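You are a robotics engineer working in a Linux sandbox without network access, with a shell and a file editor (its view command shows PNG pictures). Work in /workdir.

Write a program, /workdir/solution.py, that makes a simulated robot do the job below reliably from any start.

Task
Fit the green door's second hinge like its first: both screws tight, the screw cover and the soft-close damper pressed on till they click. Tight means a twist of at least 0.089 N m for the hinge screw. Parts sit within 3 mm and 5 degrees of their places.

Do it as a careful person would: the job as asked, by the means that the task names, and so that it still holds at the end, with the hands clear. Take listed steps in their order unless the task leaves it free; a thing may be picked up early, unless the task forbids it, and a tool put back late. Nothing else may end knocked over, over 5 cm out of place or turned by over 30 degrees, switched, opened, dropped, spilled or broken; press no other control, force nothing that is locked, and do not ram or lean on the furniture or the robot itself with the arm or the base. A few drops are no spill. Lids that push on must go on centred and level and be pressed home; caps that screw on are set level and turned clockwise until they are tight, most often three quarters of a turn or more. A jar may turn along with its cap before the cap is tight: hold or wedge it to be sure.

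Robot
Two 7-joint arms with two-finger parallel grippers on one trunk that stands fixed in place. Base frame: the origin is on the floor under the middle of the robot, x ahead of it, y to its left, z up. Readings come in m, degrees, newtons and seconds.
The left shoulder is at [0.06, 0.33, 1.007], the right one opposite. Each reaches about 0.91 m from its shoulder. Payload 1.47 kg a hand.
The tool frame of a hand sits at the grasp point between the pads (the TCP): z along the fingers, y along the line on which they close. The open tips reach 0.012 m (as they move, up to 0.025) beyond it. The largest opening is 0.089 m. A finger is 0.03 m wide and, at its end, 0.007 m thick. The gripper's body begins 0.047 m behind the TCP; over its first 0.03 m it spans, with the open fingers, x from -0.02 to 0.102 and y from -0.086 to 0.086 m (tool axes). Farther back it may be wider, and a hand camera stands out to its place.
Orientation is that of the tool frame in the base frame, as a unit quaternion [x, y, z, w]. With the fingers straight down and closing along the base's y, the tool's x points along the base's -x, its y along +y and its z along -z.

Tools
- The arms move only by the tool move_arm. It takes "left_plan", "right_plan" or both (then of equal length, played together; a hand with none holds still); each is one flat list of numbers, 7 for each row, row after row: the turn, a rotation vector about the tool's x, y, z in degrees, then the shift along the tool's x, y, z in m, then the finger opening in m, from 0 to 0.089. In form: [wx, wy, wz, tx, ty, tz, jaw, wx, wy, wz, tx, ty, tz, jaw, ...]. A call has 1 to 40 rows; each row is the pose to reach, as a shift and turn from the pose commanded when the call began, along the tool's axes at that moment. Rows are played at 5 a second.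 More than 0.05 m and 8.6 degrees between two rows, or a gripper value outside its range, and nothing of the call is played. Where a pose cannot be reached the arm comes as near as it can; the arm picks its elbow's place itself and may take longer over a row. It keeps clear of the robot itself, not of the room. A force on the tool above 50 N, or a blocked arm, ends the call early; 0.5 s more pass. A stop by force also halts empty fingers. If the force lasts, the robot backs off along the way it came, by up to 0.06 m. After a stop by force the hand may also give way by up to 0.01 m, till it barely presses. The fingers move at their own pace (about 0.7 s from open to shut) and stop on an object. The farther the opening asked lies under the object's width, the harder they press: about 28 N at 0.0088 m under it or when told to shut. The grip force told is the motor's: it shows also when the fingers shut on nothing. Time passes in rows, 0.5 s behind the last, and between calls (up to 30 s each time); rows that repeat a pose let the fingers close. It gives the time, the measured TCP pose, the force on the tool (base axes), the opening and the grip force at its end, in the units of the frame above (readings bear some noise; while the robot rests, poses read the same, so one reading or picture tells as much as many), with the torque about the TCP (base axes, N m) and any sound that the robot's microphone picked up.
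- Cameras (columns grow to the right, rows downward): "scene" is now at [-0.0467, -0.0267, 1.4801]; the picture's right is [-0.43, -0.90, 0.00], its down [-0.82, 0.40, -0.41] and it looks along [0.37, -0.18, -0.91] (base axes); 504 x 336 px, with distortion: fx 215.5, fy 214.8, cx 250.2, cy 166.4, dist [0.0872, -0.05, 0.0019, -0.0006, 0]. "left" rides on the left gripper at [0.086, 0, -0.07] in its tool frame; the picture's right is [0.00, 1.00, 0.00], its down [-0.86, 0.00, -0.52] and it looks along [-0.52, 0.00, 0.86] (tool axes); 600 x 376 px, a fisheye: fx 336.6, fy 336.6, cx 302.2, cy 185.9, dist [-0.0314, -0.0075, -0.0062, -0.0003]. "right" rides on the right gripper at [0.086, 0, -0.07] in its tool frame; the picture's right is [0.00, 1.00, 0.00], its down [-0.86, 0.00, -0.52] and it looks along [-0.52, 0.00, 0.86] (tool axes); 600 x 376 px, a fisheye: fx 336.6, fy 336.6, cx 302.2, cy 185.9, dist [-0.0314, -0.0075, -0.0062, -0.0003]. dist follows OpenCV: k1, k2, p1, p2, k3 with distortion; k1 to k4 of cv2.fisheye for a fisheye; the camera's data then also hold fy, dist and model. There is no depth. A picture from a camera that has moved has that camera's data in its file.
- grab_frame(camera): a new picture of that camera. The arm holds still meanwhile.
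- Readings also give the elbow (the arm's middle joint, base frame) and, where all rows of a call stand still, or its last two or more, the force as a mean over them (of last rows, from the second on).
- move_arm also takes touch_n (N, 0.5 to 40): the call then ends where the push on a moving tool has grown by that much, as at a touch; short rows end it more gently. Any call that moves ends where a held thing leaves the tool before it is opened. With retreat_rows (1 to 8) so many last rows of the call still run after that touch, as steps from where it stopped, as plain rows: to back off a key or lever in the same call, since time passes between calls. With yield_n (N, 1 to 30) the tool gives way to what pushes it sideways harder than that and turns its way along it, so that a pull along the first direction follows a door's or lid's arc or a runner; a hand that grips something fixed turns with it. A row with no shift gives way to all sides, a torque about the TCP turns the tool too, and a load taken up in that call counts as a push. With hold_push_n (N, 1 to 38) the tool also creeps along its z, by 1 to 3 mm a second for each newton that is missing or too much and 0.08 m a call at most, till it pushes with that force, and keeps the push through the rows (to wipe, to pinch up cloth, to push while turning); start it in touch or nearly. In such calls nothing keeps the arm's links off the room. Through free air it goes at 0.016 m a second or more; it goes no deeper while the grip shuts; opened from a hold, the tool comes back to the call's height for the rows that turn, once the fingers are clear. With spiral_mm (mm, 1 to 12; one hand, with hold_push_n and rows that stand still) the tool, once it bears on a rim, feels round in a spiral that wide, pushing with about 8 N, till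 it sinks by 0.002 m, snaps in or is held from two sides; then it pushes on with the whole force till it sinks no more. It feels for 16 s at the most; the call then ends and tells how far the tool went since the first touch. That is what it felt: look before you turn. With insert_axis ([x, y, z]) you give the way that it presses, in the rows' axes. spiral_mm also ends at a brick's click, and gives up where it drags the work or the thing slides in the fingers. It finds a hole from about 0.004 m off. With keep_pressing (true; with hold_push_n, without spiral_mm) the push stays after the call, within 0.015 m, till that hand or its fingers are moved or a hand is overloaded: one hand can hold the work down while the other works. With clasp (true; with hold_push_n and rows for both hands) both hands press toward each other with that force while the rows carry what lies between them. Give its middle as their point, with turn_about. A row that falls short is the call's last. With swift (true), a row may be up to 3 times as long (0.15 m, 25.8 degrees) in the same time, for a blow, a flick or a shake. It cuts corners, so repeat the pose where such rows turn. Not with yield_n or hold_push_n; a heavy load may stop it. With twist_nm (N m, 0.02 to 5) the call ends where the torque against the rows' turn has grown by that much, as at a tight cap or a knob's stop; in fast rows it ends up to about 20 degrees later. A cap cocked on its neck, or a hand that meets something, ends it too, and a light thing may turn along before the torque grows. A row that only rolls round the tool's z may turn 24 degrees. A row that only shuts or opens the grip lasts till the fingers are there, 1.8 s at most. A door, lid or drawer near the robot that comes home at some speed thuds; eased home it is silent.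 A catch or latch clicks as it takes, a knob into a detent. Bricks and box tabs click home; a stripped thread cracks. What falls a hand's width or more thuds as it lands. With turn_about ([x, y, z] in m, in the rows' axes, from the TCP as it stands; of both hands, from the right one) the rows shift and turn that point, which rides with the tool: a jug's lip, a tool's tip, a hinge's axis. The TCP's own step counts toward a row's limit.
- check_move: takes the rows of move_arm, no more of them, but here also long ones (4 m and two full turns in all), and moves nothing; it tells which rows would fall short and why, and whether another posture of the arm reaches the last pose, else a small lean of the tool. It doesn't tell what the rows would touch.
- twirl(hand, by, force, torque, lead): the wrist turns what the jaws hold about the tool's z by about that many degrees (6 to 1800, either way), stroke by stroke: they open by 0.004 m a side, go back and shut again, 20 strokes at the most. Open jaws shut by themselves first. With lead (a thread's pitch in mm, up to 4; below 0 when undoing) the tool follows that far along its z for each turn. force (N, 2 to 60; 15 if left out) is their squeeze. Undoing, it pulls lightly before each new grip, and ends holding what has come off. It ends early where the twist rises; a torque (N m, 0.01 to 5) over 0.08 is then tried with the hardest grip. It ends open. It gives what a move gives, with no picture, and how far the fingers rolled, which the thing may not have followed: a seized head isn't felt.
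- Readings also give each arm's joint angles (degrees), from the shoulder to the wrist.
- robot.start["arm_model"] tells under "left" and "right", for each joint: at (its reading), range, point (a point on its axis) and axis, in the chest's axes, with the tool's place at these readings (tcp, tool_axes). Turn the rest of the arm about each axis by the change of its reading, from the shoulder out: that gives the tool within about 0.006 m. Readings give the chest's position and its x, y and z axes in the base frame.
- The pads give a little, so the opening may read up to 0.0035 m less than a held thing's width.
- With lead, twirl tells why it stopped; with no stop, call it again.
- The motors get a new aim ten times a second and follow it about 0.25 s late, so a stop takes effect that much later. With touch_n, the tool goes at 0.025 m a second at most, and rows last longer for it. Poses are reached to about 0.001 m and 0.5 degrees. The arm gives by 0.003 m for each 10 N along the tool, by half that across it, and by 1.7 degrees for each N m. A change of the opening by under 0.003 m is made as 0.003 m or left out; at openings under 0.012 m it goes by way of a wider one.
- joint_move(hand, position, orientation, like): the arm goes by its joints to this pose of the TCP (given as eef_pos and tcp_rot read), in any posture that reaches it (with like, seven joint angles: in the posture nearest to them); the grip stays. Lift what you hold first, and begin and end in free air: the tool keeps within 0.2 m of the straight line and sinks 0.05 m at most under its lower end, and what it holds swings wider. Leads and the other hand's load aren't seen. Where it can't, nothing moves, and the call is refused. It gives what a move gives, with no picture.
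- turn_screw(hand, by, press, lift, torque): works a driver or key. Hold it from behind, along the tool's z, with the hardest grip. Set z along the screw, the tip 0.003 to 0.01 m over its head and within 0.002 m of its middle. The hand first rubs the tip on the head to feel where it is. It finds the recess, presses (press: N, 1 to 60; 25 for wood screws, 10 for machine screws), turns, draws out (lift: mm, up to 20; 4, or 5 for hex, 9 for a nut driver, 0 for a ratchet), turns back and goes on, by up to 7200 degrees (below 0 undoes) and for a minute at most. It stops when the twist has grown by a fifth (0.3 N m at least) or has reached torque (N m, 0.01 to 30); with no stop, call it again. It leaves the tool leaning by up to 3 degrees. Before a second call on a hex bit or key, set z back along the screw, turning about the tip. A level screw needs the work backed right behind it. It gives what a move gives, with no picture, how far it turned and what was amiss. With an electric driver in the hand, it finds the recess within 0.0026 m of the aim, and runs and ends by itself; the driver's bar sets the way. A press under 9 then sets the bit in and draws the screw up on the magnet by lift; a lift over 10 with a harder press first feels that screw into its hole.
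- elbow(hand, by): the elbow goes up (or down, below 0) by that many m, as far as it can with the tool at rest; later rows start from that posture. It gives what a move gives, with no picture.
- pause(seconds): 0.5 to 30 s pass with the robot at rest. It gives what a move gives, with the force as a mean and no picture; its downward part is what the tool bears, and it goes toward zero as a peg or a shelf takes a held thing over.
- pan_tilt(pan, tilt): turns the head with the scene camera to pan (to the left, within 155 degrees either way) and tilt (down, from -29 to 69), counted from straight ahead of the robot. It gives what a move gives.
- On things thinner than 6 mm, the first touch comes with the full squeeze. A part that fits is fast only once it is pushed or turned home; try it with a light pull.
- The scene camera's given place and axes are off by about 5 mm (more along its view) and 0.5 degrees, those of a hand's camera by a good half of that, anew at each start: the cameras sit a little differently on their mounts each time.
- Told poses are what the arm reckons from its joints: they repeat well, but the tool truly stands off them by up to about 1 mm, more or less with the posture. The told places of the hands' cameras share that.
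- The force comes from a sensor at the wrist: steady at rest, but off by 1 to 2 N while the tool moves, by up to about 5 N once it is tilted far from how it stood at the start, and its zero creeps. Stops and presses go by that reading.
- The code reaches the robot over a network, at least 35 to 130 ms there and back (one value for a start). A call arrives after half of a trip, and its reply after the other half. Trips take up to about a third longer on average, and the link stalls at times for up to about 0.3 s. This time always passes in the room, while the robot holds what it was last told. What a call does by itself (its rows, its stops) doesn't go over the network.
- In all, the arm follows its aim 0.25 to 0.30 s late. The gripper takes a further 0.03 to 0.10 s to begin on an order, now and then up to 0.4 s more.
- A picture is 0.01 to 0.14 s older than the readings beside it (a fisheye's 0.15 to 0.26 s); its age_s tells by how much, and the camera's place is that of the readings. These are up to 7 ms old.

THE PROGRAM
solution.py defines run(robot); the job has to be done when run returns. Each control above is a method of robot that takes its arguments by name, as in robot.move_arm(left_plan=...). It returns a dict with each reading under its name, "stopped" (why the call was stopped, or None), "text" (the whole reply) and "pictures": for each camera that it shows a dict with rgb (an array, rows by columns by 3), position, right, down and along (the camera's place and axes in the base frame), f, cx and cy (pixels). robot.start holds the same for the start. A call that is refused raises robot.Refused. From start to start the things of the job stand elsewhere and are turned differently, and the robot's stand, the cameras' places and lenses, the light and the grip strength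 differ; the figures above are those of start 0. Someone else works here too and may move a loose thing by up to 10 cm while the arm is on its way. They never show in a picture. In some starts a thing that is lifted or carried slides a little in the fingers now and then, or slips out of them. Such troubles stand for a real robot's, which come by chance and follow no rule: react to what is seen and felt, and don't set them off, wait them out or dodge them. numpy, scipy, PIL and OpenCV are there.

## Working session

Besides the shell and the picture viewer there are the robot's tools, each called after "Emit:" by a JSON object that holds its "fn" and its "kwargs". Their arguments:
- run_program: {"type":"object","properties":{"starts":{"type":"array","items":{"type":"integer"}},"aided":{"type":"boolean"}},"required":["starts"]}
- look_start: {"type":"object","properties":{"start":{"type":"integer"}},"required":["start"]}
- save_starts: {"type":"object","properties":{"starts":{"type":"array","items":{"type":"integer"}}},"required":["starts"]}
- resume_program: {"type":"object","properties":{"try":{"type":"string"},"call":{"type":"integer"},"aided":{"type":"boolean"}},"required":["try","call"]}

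Start 0 reads:
t: 0.0
left_eef_pos: [0.4885, 0.0627, 1.0388]
left_tcp_rot: [0.0, 1.0, 0.0, -0.001]
left_force: [0.0, 0.0, 0.0]
left_wrist_torque: [0.0, 0.0, 0.0]
left_gripper_width: 0.0887
left_grip_force: 0.1
left_joint angles: [13.8, 5.4, 19.1, 99.0, -1.8, 76.0, -146.7]
left_elbow: [0.1299, 0.295, 1.2939]
right_eef_pos: [0.4539, -0.3372, 1.0501]
right_tcp_rot: [0.0, 1.0, 0.0, 0.0]
right_force: [0.0, 0.0, 0.0]
right_wrist_torque: [0.0, 0.0, 0.0]
right_gripper_width: 0.0887
right_grip_force: 0.0
right_joint angles: [-71.6, -34.1, 54.4, 118.7, 27.3, 83.6, 154.2]
right_elbow: [0.057, -0.185, 1.267]
chest position: [-0.0, -0.0001, 1.007]
chest axes: [[1.0, 0.0, 0.0], [0.0, 1.0, 0.0], [0.0, 0.0, 1.0]]
head pan, tilt: [-25.8, 65.6]
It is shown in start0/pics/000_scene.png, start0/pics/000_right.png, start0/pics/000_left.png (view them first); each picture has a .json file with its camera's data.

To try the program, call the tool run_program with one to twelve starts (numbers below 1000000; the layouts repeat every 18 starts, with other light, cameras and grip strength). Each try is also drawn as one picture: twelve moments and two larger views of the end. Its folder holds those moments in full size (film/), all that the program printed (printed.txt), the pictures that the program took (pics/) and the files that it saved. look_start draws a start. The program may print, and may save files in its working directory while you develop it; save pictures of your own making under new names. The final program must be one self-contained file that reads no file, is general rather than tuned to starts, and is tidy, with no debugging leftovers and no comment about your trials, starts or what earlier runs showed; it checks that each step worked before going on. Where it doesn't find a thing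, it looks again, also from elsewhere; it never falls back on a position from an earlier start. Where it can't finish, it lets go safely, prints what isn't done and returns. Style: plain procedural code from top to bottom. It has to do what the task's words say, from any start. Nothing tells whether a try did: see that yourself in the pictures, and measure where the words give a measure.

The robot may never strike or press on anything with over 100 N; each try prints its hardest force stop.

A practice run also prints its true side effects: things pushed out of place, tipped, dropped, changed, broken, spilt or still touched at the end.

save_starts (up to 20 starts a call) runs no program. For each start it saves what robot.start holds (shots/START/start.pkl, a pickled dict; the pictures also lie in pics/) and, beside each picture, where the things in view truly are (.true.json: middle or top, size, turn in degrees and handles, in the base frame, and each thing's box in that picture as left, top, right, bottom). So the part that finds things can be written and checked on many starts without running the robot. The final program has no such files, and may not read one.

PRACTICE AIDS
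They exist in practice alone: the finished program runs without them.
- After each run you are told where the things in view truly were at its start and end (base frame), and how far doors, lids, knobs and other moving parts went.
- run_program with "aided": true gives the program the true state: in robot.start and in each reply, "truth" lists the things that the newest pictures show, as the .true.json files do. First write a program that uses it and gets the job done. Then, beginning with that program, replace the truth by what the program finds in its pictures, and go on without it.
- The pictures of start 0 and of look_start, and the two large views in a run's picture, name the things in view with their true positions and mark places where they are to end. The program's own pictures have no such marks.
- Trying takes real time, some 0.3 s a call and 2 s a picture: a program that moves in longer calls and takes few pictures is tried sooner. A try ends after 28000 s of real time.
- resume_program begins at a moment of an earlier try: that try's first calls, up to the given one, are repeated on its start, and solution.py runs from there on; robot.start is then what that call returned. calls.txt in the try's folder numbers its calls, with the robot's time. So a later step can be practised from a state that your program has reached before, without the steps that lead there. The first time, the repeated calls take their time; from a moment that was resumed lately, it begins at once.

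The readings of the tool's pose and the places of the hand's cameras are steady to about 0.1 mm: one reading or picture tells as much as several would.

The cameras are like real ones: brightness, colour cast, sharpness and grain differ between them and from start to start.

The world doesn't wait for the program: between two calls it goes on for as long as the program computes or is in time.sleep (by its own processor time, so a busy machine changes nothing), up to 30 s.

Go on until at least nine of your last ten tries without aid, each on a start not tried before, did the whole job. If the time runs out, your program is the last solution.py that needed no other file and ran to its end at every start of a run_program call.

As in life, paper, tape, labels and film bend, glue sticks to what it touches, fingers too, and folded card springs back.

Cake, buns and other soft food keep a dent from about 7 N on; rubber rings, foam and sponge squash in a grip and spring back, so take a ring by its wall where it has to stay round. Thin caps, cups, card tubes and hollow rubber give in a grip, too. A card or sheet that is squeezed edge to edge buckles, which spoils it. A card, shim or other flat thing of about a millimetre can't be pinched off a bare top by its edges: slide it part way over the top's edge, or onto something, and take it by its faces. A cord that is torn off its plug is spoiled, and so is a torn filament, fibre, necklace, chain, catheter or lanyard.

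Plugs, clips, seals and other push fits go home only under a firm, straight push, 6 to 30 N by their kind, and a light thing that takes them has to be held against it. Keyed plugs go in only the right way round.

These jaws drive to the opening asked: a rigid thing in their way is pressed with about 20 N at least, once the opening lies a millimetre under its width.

```bash
cd /workdir; ls -laR . | head -50; cat start0/pics/*.json; nproc; free -g; python3 -c "import cv2, scipy, numpy; print(cv2.__version__, scipy.__version__, numpy.__version__)"; pip list 2>/dev/null
```

```text
.:
total 16
drwxr-xr-x  4 agent agent 4096 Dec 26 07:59 .
drwxr-xr-x 22 root  root  4096 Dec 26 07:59 ..
drwxr-xr-x  2 agent agent 4096 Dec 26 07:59 pics
drwxr-xr-x  3 agent agent 4096 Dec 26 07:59 start0

./pics:
total 8
drwxr-xr-x 2 agent agent 4096 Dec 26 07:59 .
drwxr-xr-x 4 agent agent 4096 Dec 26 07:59 ..

./start0:
total 12
drwxr-xr-x 3 agent agent 4096 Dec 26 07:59 .
drwxr-xr-x 4 agent agent 4096 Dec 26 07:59 ..
drwxr-xr-x 2 agent agent 4096 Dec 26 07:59 pics

./start0/pics:
total 956
drwxr-xr-x 2 agent agent   4096 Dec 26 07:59 .
drwxr-xr-x 3 agent agent   4096 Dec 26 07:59 ..
-rw-r--r-- 1 agent agent    269 Jan  1  1970 000_left.json
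-rw-r--r-- 1 agent agent 347211 Jan  1  1970 000_left.png
-rw-r--r-- 1 agent agent    276 Jan  1  1970 000_right.json
-rw-r--r-- 1 agent agent 327328 Jan  1  1970 000_right.png
-rw-r--r-- 1 agent agent    276 Jan  1  1970 000_scene.json
-rw-r--r-- 1 agent agent 281546 Jan  1  1970 000_scene.png
{"position": [0.4028, 0.0641, 1.1097], "right": [-0.0003, 1.0, 0.0004], "down": [0.8567, 0.0, 0.516], "along": [0.516, 0.0005, -0.8567], "f": 336.6, "cx": 302.2, "cy": 185.9, "fy": 336.6, "dist": [-0.0314, -0.0075, -0.0062, -0.0003], "model": "fisheye", "age_s": 0.224}{"position": [0.3688, -0.337, 1.1202], "right": [0.0004, 1.0, -0.0001], "down": [0.8557, -0.0002, 0.5174], "along": [0.5174, -0.0003, -0.8557], "f": 336.6, "cx": 302.2, "cy": 185.9, "fy": 336.6, "dist": [-0.0314, -0.0075, -0.0062, -0.0003], "model": "fisheye", "age_s": 0.161}{"position": [-0.0467, -0.0267, 1.4801], "right": [-0.4347, -0.9006, 0.0], "down": [-0.8204, 0.396, -0.4124], "along": [0.3714, -0.1792, -0.911], "f": 215.5, "cx": 250.2, "cy": 166.4, "fy": 214.8, "dist": [0.0872, -0.05, 0.0019, -0.0006, 0], "model": "radial", "age_s": 0.044}2
               total        used        free      shared  buff/cache   available
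Mem:               3           0           3           0           0           3
Swap:              0           0           0
4.12.0 1.16.1 2.3.5
```

View /workdir/start0/pics/000_scene.png

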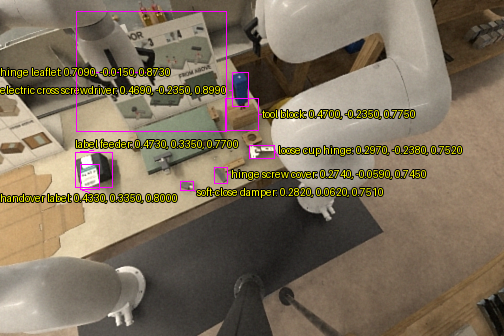

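View /workdir/start0/pics/000_right.png

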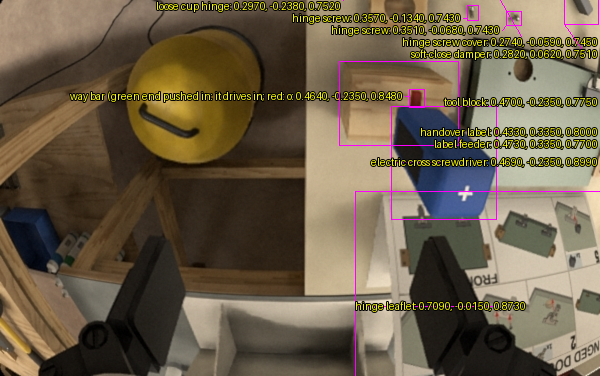

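View /workdir/start0/pics/000_left.png

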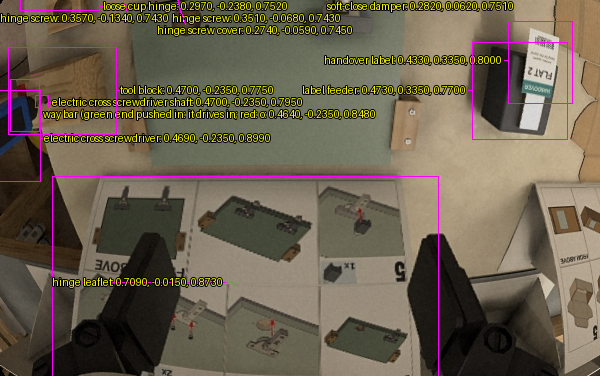

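Emit:
{"fn": "save_starts", "kwargs": {"starts": [0,1,2,3,4,5,6,7,8,9,10,11,12,13,14,15,16,17]}}

```text
shots/0: start.pkl, pics/000_scene.true.json, pics/000_right.true.json, pics/000_left.true.json
shots/1: start.pkl, pics/000_scene.true.json, pics/000_right.true.json, pics/000_left.true.json
shots/2: start.pkl, pics/000_scene.true.json, pics/000_right.true.json, pics/000_left.true.json
shots/3: start.pkl, pics/000_scene.true.json, pics/000_right.true.json, pics/000_left.true.json
shots/4: start.pkl, pics/000_scene.true.json, pics/000_right.true.json, pics/000_left.true.json
shots/5: start.pkl, pics/000_scene.true.json, pics/000_right.true.json, pics/000_left.true.json
shots/6: start.pkl, pics/000_scene.true.json, pics/000_right.true.json, pics/000_left.true.json
shots/7: start.pkl, pics/000_scene.true.json, pics/000_right.true.json, pics/000_left.true.json
shots/8: start.pkl, pics/000_scene.true.json, pics/000_right.true.json, pics/000_left.true.json
shots/9: start.pkl, pics/000_scene.true.json, pics/000_right.true.json, pics/000_left.true.json
shots/10: start.pkl, pics/000_scene.true.json, pics/000_right.true.json, pics/000_left.true.json
shots/11: start.pkl, pics/000_scene.true.json, pics/000_right.true.json, pics/000_left.true.json
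shots/12: start.pkl, pics/000_scene.true.json, pics/000_right.true.json, pics/000_left.true.json
shots/13: start.pkl, pics/000_scene.true.json, pics/000_right.true.json, pics/000_left.true.json
shots/14: start.pkl, pics/000_scene.true.json, pics/000_right.true.json, pics/000_left.true.json
shots/15: start.pkl, pics/000_scene.true.json, pics/000_right.true.json, pics/000_left.true.json
shots/16: start.pkl, pics/000_scene.true.json, pics/000_right.true.json, pics/000_left.true.json
shots/17: start.pkl, pics/000_scene.true.json, pics/000_right.true.json, pics/000_left.true.json
```

```bash
cd /workdir; ls -R shots/0; cat shots/0/pics/000_scene.true.json; echo; cat shots/0/pics/000_right.true.json; echo; cat shots/0/pics/000_left.true.json; python3 -c "
import pickle
s=pickle.load(open('shots/0/start.pkl','rb'))
for k,v in s.items():
    if k=='pictures':
        for c,p in v.items(): print(c,{a:(b if a!='rgb' else b.shape) for a,b in p.items()})
    else: print(k,':',v)
"
```

```text
shots/0:
pics
start.pkl

shots/0/pics:
000_left.json
000_left.png
000_left.true.json
000_right.json
000_right.png
000_right.true.json
000_scene.json
000_scene.png
000_scene.true.json
{"time_s": 0.0, "things": [{"name": "loose cup hinge", "centre": [0.297, -0.238, 0.752], "size": [0.062, 0.092, 0.032], "yaw": -15.0, "tilt": 19, "foot_top_z": [0.722, 0.782], "box": [249, 145, 274, 158]}, {"name": "hinge screw", "centre": [0.351, -0.068, 0.743], "size": [0.009, 0.009, 0.016], "yaw": -113.0, "tilt": 78, "foot_top_z": [0.736, 0.751]}, {"name": "hinge screw", "centre": [0.357, -0.134, 0.743], "size": [0.009, 0.009, 0.016], "yaw": -34.0, "tilt": 78, "foot_top_z": [0.736, 0.751]}, {"name": "hinge screw cover", "centre": [0.274, -0.059, 0.745], "size": [0.062, 0.017, 0.01], "yaw": 12.0, "tilt": 0, "foot_top_z":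 [0.74, 0.75], "box": [214, 167, 227, 183]}, {"name": "soft-close damper", "centre": [0.282, 0.062, 0.751], "size": [0.022, 0.045, 0.022], "yaw": 137.0, "tilt": 0, "foot_top_z": [0.74, 0.762], "box": [180, 181, 193, 190]}, {"name": "electric cross screwdriver", "centre": [0.469, -0.235, 0.899], "size": [0.042, 0.042, 0.134], "yaw": -91.0, "tilt": 0, "foot_top_z": [0.832, 0.966], "box": [232, 72, 248, 106]}, {"name": "way bar (green end pushed in: it drives in; red: o", "centre": [0.464, -0.235, 0.848], "moves": "slides", "axis": [-1.0, 0.01, -0.01], "now": 0.005, "shut_open": [-0.005, 0.005]}, {"name": "electric cross screwdriver shaft", "centre": [0.47, -0.235, 0.795], "moves": "turns", "axis": [-0.01, 0.0, 1.0], "pivot": [0.47, -0.235, 0.746], "now": 0.0, "shut_open": [0.0, 360.0]}, {"name": "tool block", "centre": [0.47, -0.235, 0.775], "size": [0.105, 0.07, 0.07], "yaw": -91.0, "tilt": 0, "foot_top_z": [0.74, 0.81], "box": [225, 98, 258, 130]}, {"name": "hinge leaflet", "centre": [0.709, -0.015, 0.873], "size": [0.42, 0.193, 0.265], "yaw": -90.0, "tilt": 0, "foot_top_z": [0.74, 1.005], "box": [76, 11, 226, 131]}, {"name": "handover label", "centre": [0.433, 0.335, 0.8], "size": [0.05, 0.076, 0.0], "yaw": -90.0, "tilt": 0, "foot_top_z": [0.8, 0.801], "box": [80, 164, 99, 189]}, {"name": "label feeder", "centre": [0.473, 0.335, 0.77], "size": [0.08, 0.103, 0.06], "yaw": -90.0, "tilt": 0, "foot_top_z": [0.74, 0.8], "box": [75, 152, 112, 187]}]}
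{"time_s": 0.0, "things": [{"name": "loose cup hinge", "centre": [0.297, -0.238, 0.752], "size": [0.062, 0.092, 0.032], "yaw": -15.0, "tilt": 19, "foot_top_z": [0.722, 0.782], "box": [347, -74, 451, -7]}, {"name": "hinge screw", "centre": [0.351, -0.068, 0.743], "size": [0.009, 0.009, 0.016], "yaw": -113.0, "tilt": 78, "foot_top_z": [0.736, 0.751], "box": [506, 11, 521, 25]}, {"name": "hinge screw", "centre": [0.357, -0.134, 0.743], "size": [0.009, 0.009, 0.016], "yaw": -34.0, "tilt": 78, "foot_top_z": [0.736, 0.751], "box": [467, 5, 478, 20]}, {"name": "hinge screw cover", "centre": [0.274, -0.059, 0.745], "size": [0.062, 0.017, 0.01], "yaw": 12.0, "tilt": 0, "foot_top_z": [0.74, 0.75], "box": [499, -63, 544, -2]}, {"name": "soft-close damper", "centre": [0.282, 0.062, 0.751], "size": [0.022, 0.045, 0.022], "yaw": 137.0, "tilt": 0, "foot_top_z": [0.74, 0.762], "box": [564, -21, 598, 24]}, {"name": "electric cross screwdriver", "centre": [0.469, -0.235, 0.899], "size": [0.042, 0.042, 0.134], "yaw": -91.0, "tilt": 0, "foot_top_z": [0.832, 0.966], "box": [391, 106, 496, 219]}, {"name": "way bar (green end pushed in: it drives in; red: o", "centre": [0.464, -0.235, 0.848], "moves": "slides", "axis": [-1.0, 0.01, -0.01], "now": 0.005, "shut_open": [-0.005, 0.005], "box": [409, 89, 424, 107]}, {"name": "electric cross screwdriver shaft", "centre": [0.47, -0.235, 0.795], "moves": "turns", "axis": [-0.01, 0.0, 1.0], "pivot": [0.47, -0.235, 0.746], "now": 0.0, "shut_open": [0.0, 360.0]}, {"name": "tool block", "centre": [0.47, -0.235, 0.775], "size": [0.105, 0.07, 0.07], "yaw": -91.0, "tilt": 0, "foot_top_z": [0.74, 0.81], "box": [339, 61, 458, 145]}, {"name": "hinge leaflet", "centre": [0.709, -0.015, 0.873], "size": [0.42, 0.193, 0.265], "yaw": -90.0, "tilt": 0, "foot_top_z":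 [0.74, 1.005], "box": [355, 191, 636, 426]}, {"name": "handover label", "centre": [0.433, 0.335, 0.8], "size": [0.05, 0.076, 0.0], "yaw": -90.0, "tilt": 0, "foot_top_z": [0.8, 0.801], "box": [644, 113, 657, 146]}, {"name": "label feeder", "centre": [0.473, 0.335, 0.77], "size": [0.08, 0.103, 0.06], "yaw": -90.0, "tilt": 0, "foot_top_z": [0.74, 0.8], "box": [617, 104, 657, 168]}]}
{"time_s": 0.0, "things": [{"name": "loose cup hinge", "centre": [0.297, -0.238, 0.752], "size": [0.062, 0.092, 0.032], "yaw": -15.0, "tilt": 19, "foot_top_z": [0.722, 0.782], "box": [20, -68, 99, 10]}, {"name": "hinge screw", "centre": [0.351, -0.068, 0.743], "size": [0.009, 0.009, 0.016], "yaw": -113.0, "tilt": 78, "foot_top_z": [0.736, 0.751], "box": [172, -40, 188, -27]}, {"name": "hinge screw", "centre": [0.357, -0.134, 0.743], "size": [0.009, 0.009, 0.016], "yaw": -34.0, "tilt": 78, "foot_top_z": [0.736, 0.751], "box": [120, -25, 135, -8]}, {"name": "hinge screw cover", "centre": [0.274, -0.059, 0.745], "size": [0.062, 0.017, 0.01], "yaw": 12.0, "tilt": 0, "foot_top_z": [0.74, 0.75], "box": [157, -119, 214, -62]}, {"name": "soft-close damper", "centre": [0.282, 0.062, 0.751], "size": [0.022, 0.045, 0.022], "yaw": 137.0, "tilt": 0, "foot_top_z": [0.74, 0.762], "box": [279, -113, 323, -79]}, {"name": "electric cross screwdriver", "centre": [0.469, -0.235, 0.899], "size": [0.042, 0.042, 0.134], "yaw": -91.0, "tilt": 0, "foot_top_z": [0.832, 0.966], "box": [-54, 90, 40, 181]}, {"name": "way bar (green end pushed in: it drives in; red: o", "centre": [0.464, -0.235, 0.848], "moves": "slides", "axis": [-1.0, 0.01, -0.01], "now": 0.005, "shut_open": [-0.005, 0.005], "box": [10, 79, 39, 131]}, {"name": "electric cross screwdriver shaft", "centre": [0.47, -0.235, 0.795], "moves": "turns", "axis": [-0.01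, 0.0, 1.0], "pivot": [0.47, -0.235, 0.746], "now": 0.0, "shut_open": [0.0, 360.0], "box": [35, 95, 48, 107]}, {"name": "tool block", "centre": [0.47, -0.235, 0.775], "size": [0.105, 0.07, 0.07], "yaw": -91.0, "tilt": 0, "foot_top_z": [0.74, 0.81], "box": [8, 47, 116, 134]}, {"name": "hinge leaflet", "centre": [0.709, -0.015, 0.873], "size": [0.42, 0.193, 0.265], "yaw": -90.0, "tilt": 0, "foot_top_z": [0.74, 1.005], "box": [52, 176, 438, 385]}, {"name": "handover label", "centre": [0.433, 0.335, 0.8], "size": [0.05, 0.076, 0.0], "yaw": -90.0, "tilt": 0, "foot_top_z": [0.8, 0.801], "box": [508, 21, 572, 103]}, {"name": "label feeder", "centre": [0.473, 0.335, 0.77], "size": [0.08, 0.103, 0.06], "yaw": -90.0, "tilt": 0, "foot_top_z": [0.74, 0.8], "box": [472, 42, 567, 139]}]}stopped : None
text : t: 0.0
left_eef_pos: [0.4885, 0.0627, 1.0388]
left_tcp_rot: [0.0, 1.0, 0.0, -0.001]
left_force: [0.0, 0.0, 0.0]
left_wrist_torque: [0.0, 0.0, 0.0]
left_gripper_width: 0.0887
left_grip_force: 0.1
left_joint angles: [13.8, 5.4, 19.1, 99.0, -1.8, 76.0, -146.7]
left_elbow: [0.1299, 0.295, 1.2939]
right_eef_pos: [0.4539, -0.3372, 1.0501]
right_tcp_rot: [0.0, 1.0, 0.0, 0.0]
right_force: [0.0, 0.0, 0.0]
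right_wrist_torque: [0.0, 0.0, 0.0]
right_gripper_width: 0.0887
right_grip_force: 0.0
right_joint angles: [-71.6, -34.1, 54.4, 118.7, 27.3, 83.6, 154.2]
right_elbow: [0.057, -0.185, 1.267]
chest position: [-0.0, -0.0001, 1.007]
chest axes: [[1.0, 0.0, 0.0], [0.0, 1.0, 0.0], [0.0, 0.0, 1.0]]
head pan, tilt: [-25.8, 65.6]
t : 0.0
left_eef_pos : [0.4885, 0.0627, 1.0388]
left_tcp_rot : [0.0, 1.0, 0.0, -0.001]
left_force : [0.0, 0.0, 0.0]
left_wrist_torque : [0.0, 0.0, 0.0]
left_gripper_width : 0.0887
left_grip_force : 0.1
left_joint angles : [13.8, 5.4, 19.1, 99.0, -1.8, 76.0, -146.7]
left_elbow : [0.1299, 0.295, 1.2939]
right_eef_pos : [0.4539, -0.3372, 1.0501]
right_tcp_rot : [0.0, 1.0, 0.0, 0.0]
right_force : [0.0, 0.0, 0.0]
right_wrist_torque : [0.0, 0.0, 0.0]
right_gripper_width : 0.0887
right_grip_force : 0.0
right_joint angles : [-71.6, -34.1, 54.4, 118.7, 27.3, 83.6, 154.2]
right_elbow : [0.057, -0.185, 1.267]
chest position : [-0.0, -0.0001, 1.007]
chest axes : [[1.0, 0.0, 0.0], [0.0, 1.0, 0.0], [0.0, 0.0, 1.0]]
head pan, tilt : [-25.8, 65.6]
scene {'position': array([-0.0467, -0.0267,  1.4801]), 'right': array([-0.4347, -0.9006,  0.    ]), 'down': array([-0.8204,  0.396 , -0.4124]), 'along': array([ 0.3714, -0.1792, -0.911 ]), 'f': 215.5, 'cx': 250.2, 'cy': 166.4, 'fy': 214.8, 'dist': array([ 0.0872, -0.05  ,  0.0019, -0.0006,  0.    ]), 'model': 'radial', 'age_s': 0.044, 'rgb': (336, 504, 3)}
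right {'position': array([ 0.3688, -0.337 ,  1.1202]), 'right': array([ 4.e-04,  1.e+00, -1.e-04]), 'down': array([ 8.557e-01, -2.000e-04,  5.174e-01]), 'along': array([ 5.174e-01, -3.000e-04, -8.557e-01]), 'f': 336.6, 'cx': 302.2, 'cy': 185.9, 'fy': 336.6, 'dist': array([-0.0314, -0.0075, -0.0062, -0.0003]), 'model': 'fisheye', 'age_s': 0.161, 'rgb': (376, 600, 3)}
left {'position': array([0.4028, 0.0641, 1.1097]), 'right': array([-3.e-04,  1.e+00,  4.e-04]), 'down': array([0.8567, 0.    , 0.516 ]), 'along': array([ 5.160e-01,  5.000e-04, -8.567e-01]), 'f': 336.6, 'cx': 302.2, 'cy': 185.9, 'fy': 336.6, 'dist': array([-0.0314, -0.0075, -0.0062, -0.0003]), 'model': 'fisheye', 'age_s': 0.224, 'rgb': (376, 600, 3)}
arm_model : {'left': {'at': [13.78, 5.37, 19.14, 99.01, -1.8, 75.99, -146.72], 'range': [[-175.0, 175.0], [-116.0, 118.0], [-175.0, 175.0], [-3.0, 181.0], [-175.0, 175.0], [-95.0, 178.0], [-175.0, 175.0]], 'point': [[0.06, 0.33, 0.0], [0.06, 0.33, 0.0], [0.0866, 0.3235, 0.2917], [0.1305, 0.295, 0.2871], [0.4253, 0.1044, 0.2789], [0.4253, 0.1044, 0.2789], [0.4887, 0.0627, 0.1818]], 'axis': [[0.0, 0.0, -1.0], [0.2382, 0.9712, 0.0], [-0.0908, 0.0223, -0.9956], [0.5421, 0.8398, -0.0307], [-0.8109, 0.5323, 0.2432], [0.5487, 0.836, -0.0002], [0.0011, -0.0004, 1.0]], 'slides': [False, False, False, False, False, False, False], 'tcp': [0.4885, 0.0628, 0.0321], 'tool_axes': [[-1.0, 0.0001, 0.0011], [0.0001, 1.0, 0.0004], [-0.0011, 0.0004, -1.0]]}, 'right': {'at': [-71.61, -34.1, 54.37, 118.75, 27.31, 83.55, 154.24], 'range': [[-175.0, 175.0], [-116.0, 118.0], [-175.0, 175.0], [-3.0, 181.0], [-175.0, 175.0], [-95.0, 178.0], [-175.0, 175.0]], 'point': [[0.06, -0.33, 0.0], [0.06, -0.33, 0.0], [0.0082, -0.1741, 0.2426], [0.0567, -0.1847, 0.2598], [0.3855, -0.3041, 0.2899], [0.3855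, -0.3041, 0.2899], [0.454, -0.3372, 0.1929]], 'axis': [[0.0, 0.0, 1.0], [0.9489, 0.3155, 0.0], [-0.1769, 0.532, 0.8281], [0.3405, 0.8225, -0.4556], [0.8947, -0.4324, -0.1119], [0.4351, 0.9004, 0.0004], [0.0005, 0.0002, -1.0]], 'slides': [False, False, False, False, False, False, False], 'tcp': [0.454, -0.3372, 0.0431], 'tool_axes': [[-1.0, 0.0005, -0.0005], [0.0005, 1.0, 0.0002], [0.0005, 0.0002, -1.0]]}}
```

```bash
cd /workdir; mkdir -p dev view; cat > dev/mont.py <<'E'
import sys, cv2, numpy as np
def mont(files, out, cols=3, scale=1.0, label=True):
    ims=[cv2.imread(f) for f in files]
    ims=[cv2.resize(i,None,fx=scale,fy=scale,interpolation=cv2.INTER_CUBIC if scale>1 else cv2.INTER_AREA) for i in ims]
    h=max(i.shape[0] for i in ims); w=max(i.shape[1] for i in ims)
    rows=(len(ims)+cols-1)//cols
    M=np.zeros((rows*h,cols*w,3),np.uint8)
    for k,i in enumerate(ims):
        if label: cv2.putText(i,'/'.join(files[k].split('/')[-3:]).replace('/pics',''),(3,12),0,0.4,(0,255,255),1)
        M[(k//cols)*h:(k//cols)*h+i.shape[0],(k%cols)*w:(k%cols)*w+i.shape[1]]=i
    cv2.imwrite(out,M)
if __name__=='__main__':
    mont(sys.argv[4:],sys.argv[1],int(sys.argv[2]),float(sys.argv[3]))
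E
python3 dev/mont.py view/a.png 3 1 shots/{0,1,2,3,4,5,6,7,8}/pics/000_scene.png; python3 dev/mont.py view/b.png 3 1 shots/{9,10,11,12,13,14,15,16,17}/pics/000_scene.png
python3 - <<'E'
import json,pickle
for s in range(18):
    seen={}
    for c in ['scene','left','right']:
        for t in json.load(open(f'shots/{s}/pics/000_{c}.true.json'))['things']:
            seen[(t['name'],tuple(t['centre']))]=t
    st=pickle.load(open(f'shots/{s}/start.pkl','rb'))
    print('---',s,st['left_eef_pos'],st['right_eef_pos'],st['head pan, tilt'],st['chest position'])
    for (n,c),t in sorted(seen.items()):
        if n in('handover label','electric cross screwdriver shaft'): continue
        print('  ',n[:22],c,t.get('yaw'),t.get('tilt'),t.get('now',''),t.get('axis',''), t.get('size') if s<3 else '')
E
```

```text
--- 0 [0.4885, 0.0627, 1.0388] [0.4539, -0.3372, 1.0501] [-25.8, 65.6] [-0.0, -0.0001, 1.007]
   electric cross screwdr (0.469, -0.235, 0.899) -91.0 0   [0.042, 0.042, 0.134]
   hinge leaflet (0.709, -0.015, 0.873) -90.0 0   [0.42, 0.193, 0.265]
   hinge screw (0.351, -0.068, 0.743) -113.0 78   [0.009, 0.009, 0.016]
   hinge screw (0.357, -0.134, 0.743) -34.0 78   [0.009, 0.009, 0.016]
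   hinge screw cover (0.274, -0.059, 0.745) 12.0 0   [0.062, 0.017, 0.01]
   label feeder (0.473, 0.335, 0.77) -90.0 0   [0.08, 0.103, 0.06]
   loose cup hinge (0.297, -0.238, 0.752) -15.0 19   [0.062, 0.092, 0.032]
   soft-close damper (0.282, 0.062, 0.751) 137.0 0   [0.022, 0.045, 0.022]
   tool block (0.47, -0.235, 0.775) -91.0 0   [0.105, 0.07, 0.07]
   way bar (green end pus (0.464, -0.235, 0.848) None None 0.005 [-1.0, 0.01, -0.01] None
--- 1 [0.4542, 0.0898, 1.0074] [0.4671, -0.4169, 1.0925] [-16.0, 59.0] [-0.0002, 0.0, 1.0068]
   electric cross screwdr (0.545, -0.268, 0.899) -100.0 0   [0.042, 0.042, 0.134]
   handover box right inn (0.407, 0.382, 0.741) None None -0.0 [-1.0, 0.0, 0.0] None
   handover box right out (0.407, 0.447, 0.741) None None -0.0 [-1.0, 0.0, 0.0] None
   handover box right wal (0.407, 0.414, 0.741) None None -0.0 [-1.0, 0.0, 0.0] None
   hinge leaflet (0.759, -0.065, 0.873) -90.0 0   [0.42, 0.193, 0.265]
   hinge screw (0.306, -0.186, 0.743) -160.0 78   [0.009, 0.009, 0.016]
   hinge screw (0.363, -0.047, 0.743) 157.0 78   [0.009, 0.009, 0.016]
   hinge screw cover (0.326, 0.012, 0.745) -110.0 0   [0.062, 0.017, 0.01]
   label feeder (0.523, 0.285, 0.77) -90.0 0   [0.08, 0.103, 0.06]
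   loose cup hinge (0.447, -0.25, 0.761) 17.0 10   [0.062, 0.092, 0.032]
   soft-close damper (0.38, -0.102, 0.751) 79.0 0   [0.022, 0.045, 0.022]
   tool block (0.546, -0.269, 0.775) -100.0 0   [0.105, 0.07, 0.07]
   way bar (green end pus (0.54, -0.268, 0.848) None None 0.005 [-0.98, 0.18, -0.01] None
--- 2 [0.3733, 0.1196, 1.0897] [0.408, -0.218, 1.0654] [-8.1, 61.6] [0.0, -0.0, 1.0073]
   electric cross screwdr (0.552, -0.181, 0.899) -91.0 0   [0.042, 0.042, 0.134]
   hinge leaflet (0.709, 0.035, 0.873) -90.0 0   [0.42, 0.193, 0.265]
   hinge screw (0.334, 0.18, 0.744) 178.0 77   [0.009, 0.009, 0.016]
   hinge screw (0.347, -0.109, 0.743) -160.0 78   [0.009, 0.009, 0.016]
   hinge screw cover (0.349, -0.03, 0.745) 92.0 0   [0.062, 0.017, 0.01]
   label feeder (0.474, 0.385, 0.77) -90.0 0   [0.08, 0.103, 0.06]
   loose cup hinge (0.263, -0.186, 0.752) -2.0 19   [0.062, 0.092, 0.032]
   soft-close damper (0.27, 0.022, 0.751) -144.0 0   [0.022, 0.045, 0.022]
   tool block (0.553, -0.181, 0.775) -91.0 0   [0.105, 0.07, 0.07]
   way bar (green end pus (0.547, -0.181, 0.848) None None 0.005 [-1.0, 0.02, -0.01] None
--- 3 [0.4509, 0.1043, 1.0211] [0.432, -0.343, 1.0328] [-13.9, 62.3] [0.0001, 0.0, 1.0071]
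   electric cross screwdr (0.512, -0.252, 0.899) -95.0 0   
   handover box right inn (0.357, 0.432, 0.741) None None -0.0 [-1.0, 0.0, 0.0] 
   hinge leaflet (0.707, -0.018, 0.873) -91.0 0   
   hinge screw (0.273, -0.189, 0.743) -140.0 78   
   hinge screw (0.336, 0.002, 0.743) -111.0 78   
   hinge screw cover (0.437, -0.282, 0.745) 85.0 0   
   label feeder (0.474, 0.335, 0.77) -90.0 0   
   loose cup hinge (0.366, -0.144, 0.752) 63.0 19   
   soft-close damper (0.309, 0.193, 0.751) -53.0 0   
   tool block (0.513, -0.253, 0.775) -95.0 0   
   way bar (green end pus (0.507, -0.252, 0.848) None None 0.005 [-1.0, 0.09, -0.01] 
--- 4 [0.3828, 0.0825, 1.0843] [0.4239, -0.2783, 1.094] [-12.9, 61.2] [0.0, 0.0, 1.0069]
   electric cross screwdr (0.485, -0.224, 0.899) -103.0 0   
   hinge leaflet (0.709, -0.015, 0.873) -90.0 0   
   hinge screw (0.319, -0.027, 0.744) -3.0 77   
   hinge screw (0.358, -0.037, 0.743) 112.0 78   
   hinge screw cover (0.231, -0.118, 0.745) 104.0 0   
   label feeder (0.474, 0.335, 0.77) -90.0 0   
   loose cup hinge (0.289, -0.24, 0.752) 145.0 19   
   soft-close damper (0.32, 0.157, 0.751) 51.0 0   
   tool block (0.486, -0.224, 0.775) -103.0 0   
   way bar (green end pus (0.48, -0.223, 0.848) None None 0.005 [-0.97, 0.23, -0.01] 
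--- 5 [0.3476, 0.1801, 1.1066] [0.4296, -0.1729, 1.0602] [-4.1, 60.6] [-0.0001, 0.0, 1.0069]
   electric cross screwdr (0.501, -0.256, 0.899) -91.0 0   
   handover box right inn (0.357, 0.432, 0.741) None None -0.0 [-1.0, 0.0, 0.0] 
   hinge leaflet (0.707, -0.02, 0.873) -90.0 0   
   hinge screw (0.239, 0.169, 0.743) 148.0 78   
   hinge screw (0.319, -0.014, 0.743) -162.0 78   
   hinge screw cover (0.272, 0.161, 0.745) -168.0 0   
   label feeder (0.474, 0.335, 0.77) -90.0 0   
   loose cup hinge (0.303, -0.267, 0.752) 162.0 19   
   soft-close damper (0.263, -0.032, 0.751) 106.0 0   
   tool block (0.502, -0.256, 0.775) -91.0 0   
   way bar (green end pus (0.496, -0.256, 0.848) None None 0.005 [-1.0, 0.02, -0.01] 
--- 6 [0.3742, 0.1138, 1.0754] [0.495, -0.2821, 0.999] [1.4, 60.3] [0.0001, 0.0, 1.0068]
   electric cross screwdr (0.544, -0.22, 0.899) -81.0 0   
   hinge leaflet (0.705, 0.034, 0.873) -91.0 0   
   hinge screw (0.247, -0.176, 0.743) 164.0 78   
   hinge screw (0.373, -0.15, 0.743) 120.0 78   
   hinge screw cover (0.331, -0.138, 0.745) -79.0 0   
   label feeder (0.474, 0.335, 0.77) -90.0 0   
   loose cup hinge (0.298, 0.009, 0.752) 114.0 19   
   soft-close damper (0.299, 0.165, 0.751) 159.0 0   
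   tool block (0.545, -0.22, 0.775) -81.0 0   
   way bar (green end pus (0.539, -0.221, 0.848) None None 0.005 [-0.99, -0.15, -0.01] 
--- 7 [0.4391, 0.1471, 1.0621] [0.3932, -0.2428, 1.0764] [-8.7, 61.0] [0.0001, -0.0, 1.0071]
   electric cross screwdr (0.536, -0.245, 0.899) -100.0 0   
   handover box right inn (0.357, 0.432, 0.741) None None -0.0 [-1.0, 0.0, 0.0] 
   hinge leaflet (0.71, -0.012, 0.873) -89.0 0   
   hinge screw (0.235, -0.194, 0.743) 170.0 78   
   hinge screw (0.293, -0.227, 0.743) -138.0 78   
   hinge screw cover (0.312, -0.026, 0.745) 7.0 0   
   label feeder (0.474, 0.335, 0.77) -90.0 0   
   loose cup hinge (0.347, -0.121, 0.752) 171.0 19   
   soft-close damper (0.306, 0.21, 0.751) -168.0 0   
   tool block (0.537, -0.245, 0.775) -100.0 0   
   way bar (green end pus (0.531, -0.244, 0.848) None None 0.005 [-0.98, 0.18, -0.01] 
--- 8 [0.3857, 0.0684, 1.0997] [0.4512, -0.4551, 1.0256] [-10.5, 58.0] [0.0002, 0.0, 1.0071]
   electric cross screwdr (0.495, -0.331, 0.899) -113.0 0   
   handover box right inn (0.407, 0.332, 0.741) None None -0.0 [-1.0, 0.0, 0.0] 
   hinge screw (0.33, -0.124, 0.743) 151.0 78   
   hinge screw (0.355, -0.052, 0.743) -152.0 78   
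   hinge screw cover (0.392, -0.206, 0.745) -37.0 0   
   label feeder (0.524, 0.235, 0.77) -90.0 0   
   loose cup hinge (0.314, -0.354, 0.752) 172.0 19   
   soft-close damper (0.361, 0.066, 0.751) -172.0 0   
   tool block (0.496, -0.332, 0.775) -113.0 0   
   way bar (green end pus (0.49, -0.33, 0.848) None None 0.005 [-0.92, 0.38, -0.01] 
--- 9 [0.4472, 0.1196, 1.0047] [0.4098, -0.2146, 1.0854] [0.1, 57.6] [0.0001, -0.0001, 1.0072]
   electric cross screwdr (0.493, -0.276, 0.899) -91.0 0   
   handover box right bac (0.487, 0.457, 0.741) None None 0.0 [-1.0, 0.0, 0.0] 
   handover box right inn (0.407, 0.382, 0.741) None None -0.0 [-1.0, 0.0, 0.0] 
   handover box right out (0.407, 0.447, 0.741) None None -0.0 [-1.0, 0.0, 0.0] 
   handover box right wal (0.407, 0.414, 0.741) None None -0.0 [-1.0, 0.0, 0.0] 
   hinge leaflet (0.759, -0.065, 0.873) -90.0 0   
   hinge screw (0.381, 0.021, 0.743) 129.0 78   
   hinge screw (0.403, -0.179, 0.743) -163.0 78   
   hinge screw cover (0.42, 0.225, 0.745) 74.0 0   
   label feeder (0.524, 0.285, 0.77) -90.0 0   
   loose cup hinge (0.359, -0.069, 0.752) -92.0 19   
   soft-close damper (0.348, -0.263, 0.751) -39.0 0   
   tool block (0.494, -0.276, 0.775) -91.0 0   
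   way bar (green end pus (0.488, -0.276, 0.848) None None 0.005 [-1.0, 0.02, -0.01] 
--- 10 [0.4279, 0.1764, 1.0228] [0.3703, -0.1276, 1.0907] [-8.4, 60.7] [-0.0, 0.0, 1.007]
   electric cross screwdr (0.505, -0.26, 0.899) -92.0 0   
   handover box right bac (0.437, 0.507, 0.741) None None 0.0 [-1.0, 0.0, 0.0] 
   handover box right inn (0.357, 0.432, 0.741) None None -0.0 [-1.0, 0.0, 0.0] 
   handover box right out (0.357, 0.497, 0.741) None None -0.0 [-1.0, 0.0, 0.0] 
   handover box right wal (0.357, 0.464, 0.741) None None -0.0 [-1.0, 0.0, 0.0] 
   hinge leaflet (0.709, -0.015, 0.873) -90.0 0   
   hinge screw (0.254, -0.003, 0.743) -122.0 78   
   hinge screw (0.318, 0.108, 0.743) 80.0 78   
   hinge screw cover (0.329, 0.013, 0.745) -113.0 0   
   label feeder (0.474, 0.335, 0.77) -90.0 0   
   loose cup hinge (0.389, -0.245, 0.762) -69.0 8   
   soft-close damper (0.319, 0.166, 0.751) -50.0 0   
   tool block (0.506, -0.26, 0.775) -92.0 0   
   way bar (green end pus (0.5, -0.26, 0.848) None None 0.005 [-1.0, 0.04, -0.01] 
--- 11 [0.3882, 0.0512, 1.0775] [0.379, -0.2651, 1.0689] [-1.1, 61.1] [-0.0001, -0.0, 1.007]
   electric cross screwdr (0.483, -0.252, 0.899) -82.0 0   
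   hinge leaflet (0.705, -0.005, 0.873) -91.0 0   
   hinge screw (0.279, -0.227, 0.743) 165.0 78   
   hinge screw (0.298, -0.28, 0.743) -120.0 78   
   hinge screw cover (0.328, -0.01, 0.745) 94.0 0   
   label feeder (0.474, 0.335, 0.77) -90.0 0   
   loose cup hinge (0.265, -0.125, 0.756) 18.0 11   
   soft-close damper (0.37, 0.239, 0.751) 0.0 0   
   tool block (0.484, -0.252, 0.775) -82.0 0   
   way bar (green end pus (0.479, -0.253, 0.848) None None 0.005 [-0.99, -0.15, -0.01] 
--- 12 [0.4596, 0.0541, 1.0186] [0.3682, -0.2809, 1.0762] [-26.1, 63.7] [-0.0, 0.0001, 1.0069]
   electric cross screwdr (0.508, -0.296, 0.899) -60.0 0   
   handover box right inn (0.357, 0.382, 0.741) None None -0.0 [-1.0, 0.0, 0.0] 
   hinge leaflet (0.706, -0.095, 0.873) -92.0 0   
   hinge screw (0.33, -0.068, 0.743) 113.0 78   
   hinge screw (0.369, -0.203, 0.743) 156.0 78   
   hinge screw cover (0.255, -0.164, 0.745) 67.0 0   
   label feeder (0.474, 0.285, 0.77) -90.0 0   
   loose cup hinge (0.317, -0.281, 0.756) 100.0 1   
   soft-close damper (0.284, 0.05, 0.751) 87.0 0   
   tool block (0.509, -0.295, 0.775) -60.0 0   
   way bar (green end pus (0.504, -0.298, 0.848) None None 0.005 [-0.87, -0.5, -0.01] 
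--- 13 [0.3818, 0.0884, 1.079] [0.4023, -0.2294, 1.0761] [-1.1, 59.5] [0.0, 0.0, 1.007]
   electric cross screwdr (0.495, -0.189, 0.899) -86.0 0   
   hinge leaflet (0.707, 0.022, 0.873) -92.0 0   
   hinge screw (0.296, -0.244, 0.743) 85.0 78   
   hinge screw (0.335, 0.098, 0.743) -130.0 78   
   hinge screw cover (0.355, -0.259, 0.745) -155.0 0   
   label feeder (0.474, 0.385, 0.77) -90.0 0   
   loose cup hinge (0.389, -0.151, 0.762) -99.0 8   
   soft-close damper (0.274, 0.131, 0.751) -146.0 0   
   tool block (0.496, -0.189, 0.775) -86.0 0   
   way bar (green end pus (0.491, -0.189, 0.848) None None 0.005 [-1.0, -0.07, -0.01] 
--- 14 [0.3653, 0.1419, 1.0966] [0.4072, -0.22, 1.0252] [3.5, 60.6] [-0.0001, -0.0002, 1.0069]
   electric cross screwdr (0.486, -0.247, 0.899) -105.0 0   
   hinge leaflet (0.709, -0.015, 0.873) -90.0 0   
   hinge screw (0.375, 0.023, 0.743) 171.0 78   
   hinge screw (0.376, -0.172, 0.743) -154.0 78   
   hinge screw cover (0.278, -0.231, 0.745) 95.0 0   
   label feeder (0.474, 0.335, 0.77) -90.0 0   
   loose cup hinge (0.302, 0.0, 0.752) 156.0 19   
   soft-close damper (0.323, 0.211, 0.751) -163.0 0   
   tool block (0.487, -0.247, 0.775) -105.0 0   
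   way bar (green end pus (0.482, -0.246, 0.848) None None 0.005 [-0.96, 0.27, -0.01] 
--- 15 [0.4366, 0.1516, 1.0236] [0.3846, -0.2573, 1.0627] [-22.2, 63.7] [-0.0, -0.0001, 1.0069]
   electric cross screwdr (0.557, -0.28, 0.899) -88.0 0   
   handover box right bac (0.487, 0.457, 0.741) None None 0.0 [-1.0, 0.0, 0.0] 
   handover box right fro (0.328, 0.458, 0.741) None None -0.0 [-1.0, 0.0, 0.0] 
   handover box right inn (0.407, 0.382, 0.741) None None -0.0 [-1.0, 0.0, 0.0] 
   handover box right out (0.407, 0.447, 0.741) None None -0.0 [-1.0, 0.0, 0.0] 
   handover box right wal (0.407, 0.414, 0.741) None None -0.0 [-1.0, 0.0, 0.0] 
   hinge screw (0.323, -0.016, 0.743) -167.0 78   
   hinge screw (0.358, 0.038, 0.743) -139.0 78   
   hinge screw cover (0.316, -0.097, 0.745) 167.0 0   
   label feeder (0.524, 0.285, 0.77) -90.0 0   
   loose cup hinge (0.35, -0.334, 0.752) -39.0 19   
   soft-close damper (0.359, 0.124, 0.751) 74.0 0   
   tool block (0.558, -0.28, 0.775) -88.0 0   
   way bar (green end pus (0.552, -0.28, 0.848) None None 0.005 [-1.0, -0.04, -0.01] 
--- 16 [0.4378, 0.1477, 1.0354] [0.4513, -0.3203, 1.0064] [-17.1, 62.9] [-0.0001, -0.0, 1.0071]
   electric cross screwdr (0.517, -0.231, 0.899) -83.0 0   
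   handover box right inn (0.357, 0.432, 0.741) None None -0.0 [-1.0, 0.0, 0.0] 
   handover box right wal (0.357, 0.464, 0.741) None None -0.0 [-1.0, 0.0, 0.0] 
   hinge leaflet (0.708, -0.01, 0.873) -89.0 0   
   hinge screw (0.355, 0.029, 0.743) -139.0 78   
   hinge screw (0.429, -0.226, 0.743) -136.0 78   
   hinge screw cover (0.333, -0.173, 0.745) -161.0 0   
   label feeder (0.474, 0.335, 0.77) -90.0 0   
   loose cup hinge (0.392, -0.088, 0.765) 63.0 14   
   soft-close damper (0.286, 0.044, 0.751) -36.0 0   
   tool block (0.518, -0.231, 0.775) -83.0 0   
   way bar (green end pus (0.513, -0.232, 0.848) None None 0.005 [-0.99, -0.12, -0.01] 
--- 17 [0.4875, 0.2617, 0.9996] [0.4138, -0.2074, 1.0628] [-27.2, 64.6] [-0.0002, -0.0001, 1.0071]
   electric cross screwdr (0.478, -0.219, 0.899) -121.0 0   
   handover box right bac (0.437, 0.507, 0.741) None None 0.0 [-1.0, 0.0, 0.0] 
   handover box right inn (0.357, 0.432, 0.741) None None -0.0 [-1.0, 0.0, 0.0] 
   handover box right lid (0.518, 0.516, 0.741) None None 0.0 [-1.0, 0.0, 0.0] 
   handover box right out (0.357, 0.497, 0.741) None None -0.0 [-1.0, 0.0, 0.0] 
   handover box right wal (0.357, 0.464, 0.741) None None -0.0 [-1.0, 0.0, 0.0] 
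   hinge screw (0.285, 0.099, 0.743) 59.0 78   
   hinge screw (0.334, 0.047, 0.744) -174.0 77   
   hinge screw cover (0.366, 0.159, 0.745) -83.0 0   
   label feeder (0.474, 0.335, 0.77) -90.0 0   
   loose cup hinge (0.335, -0.288, 0.752) -78.0 19   
   soft-close damper (0.3, -0.03, 0.751) -73.0 0   
   tool block (0.479, -0.219, 0.775) -121.0 0   
   way bar (green end pus (0.474, -0.216, 0.848) None None 0.005 [-0.86, 0.51, -0.01] 
```

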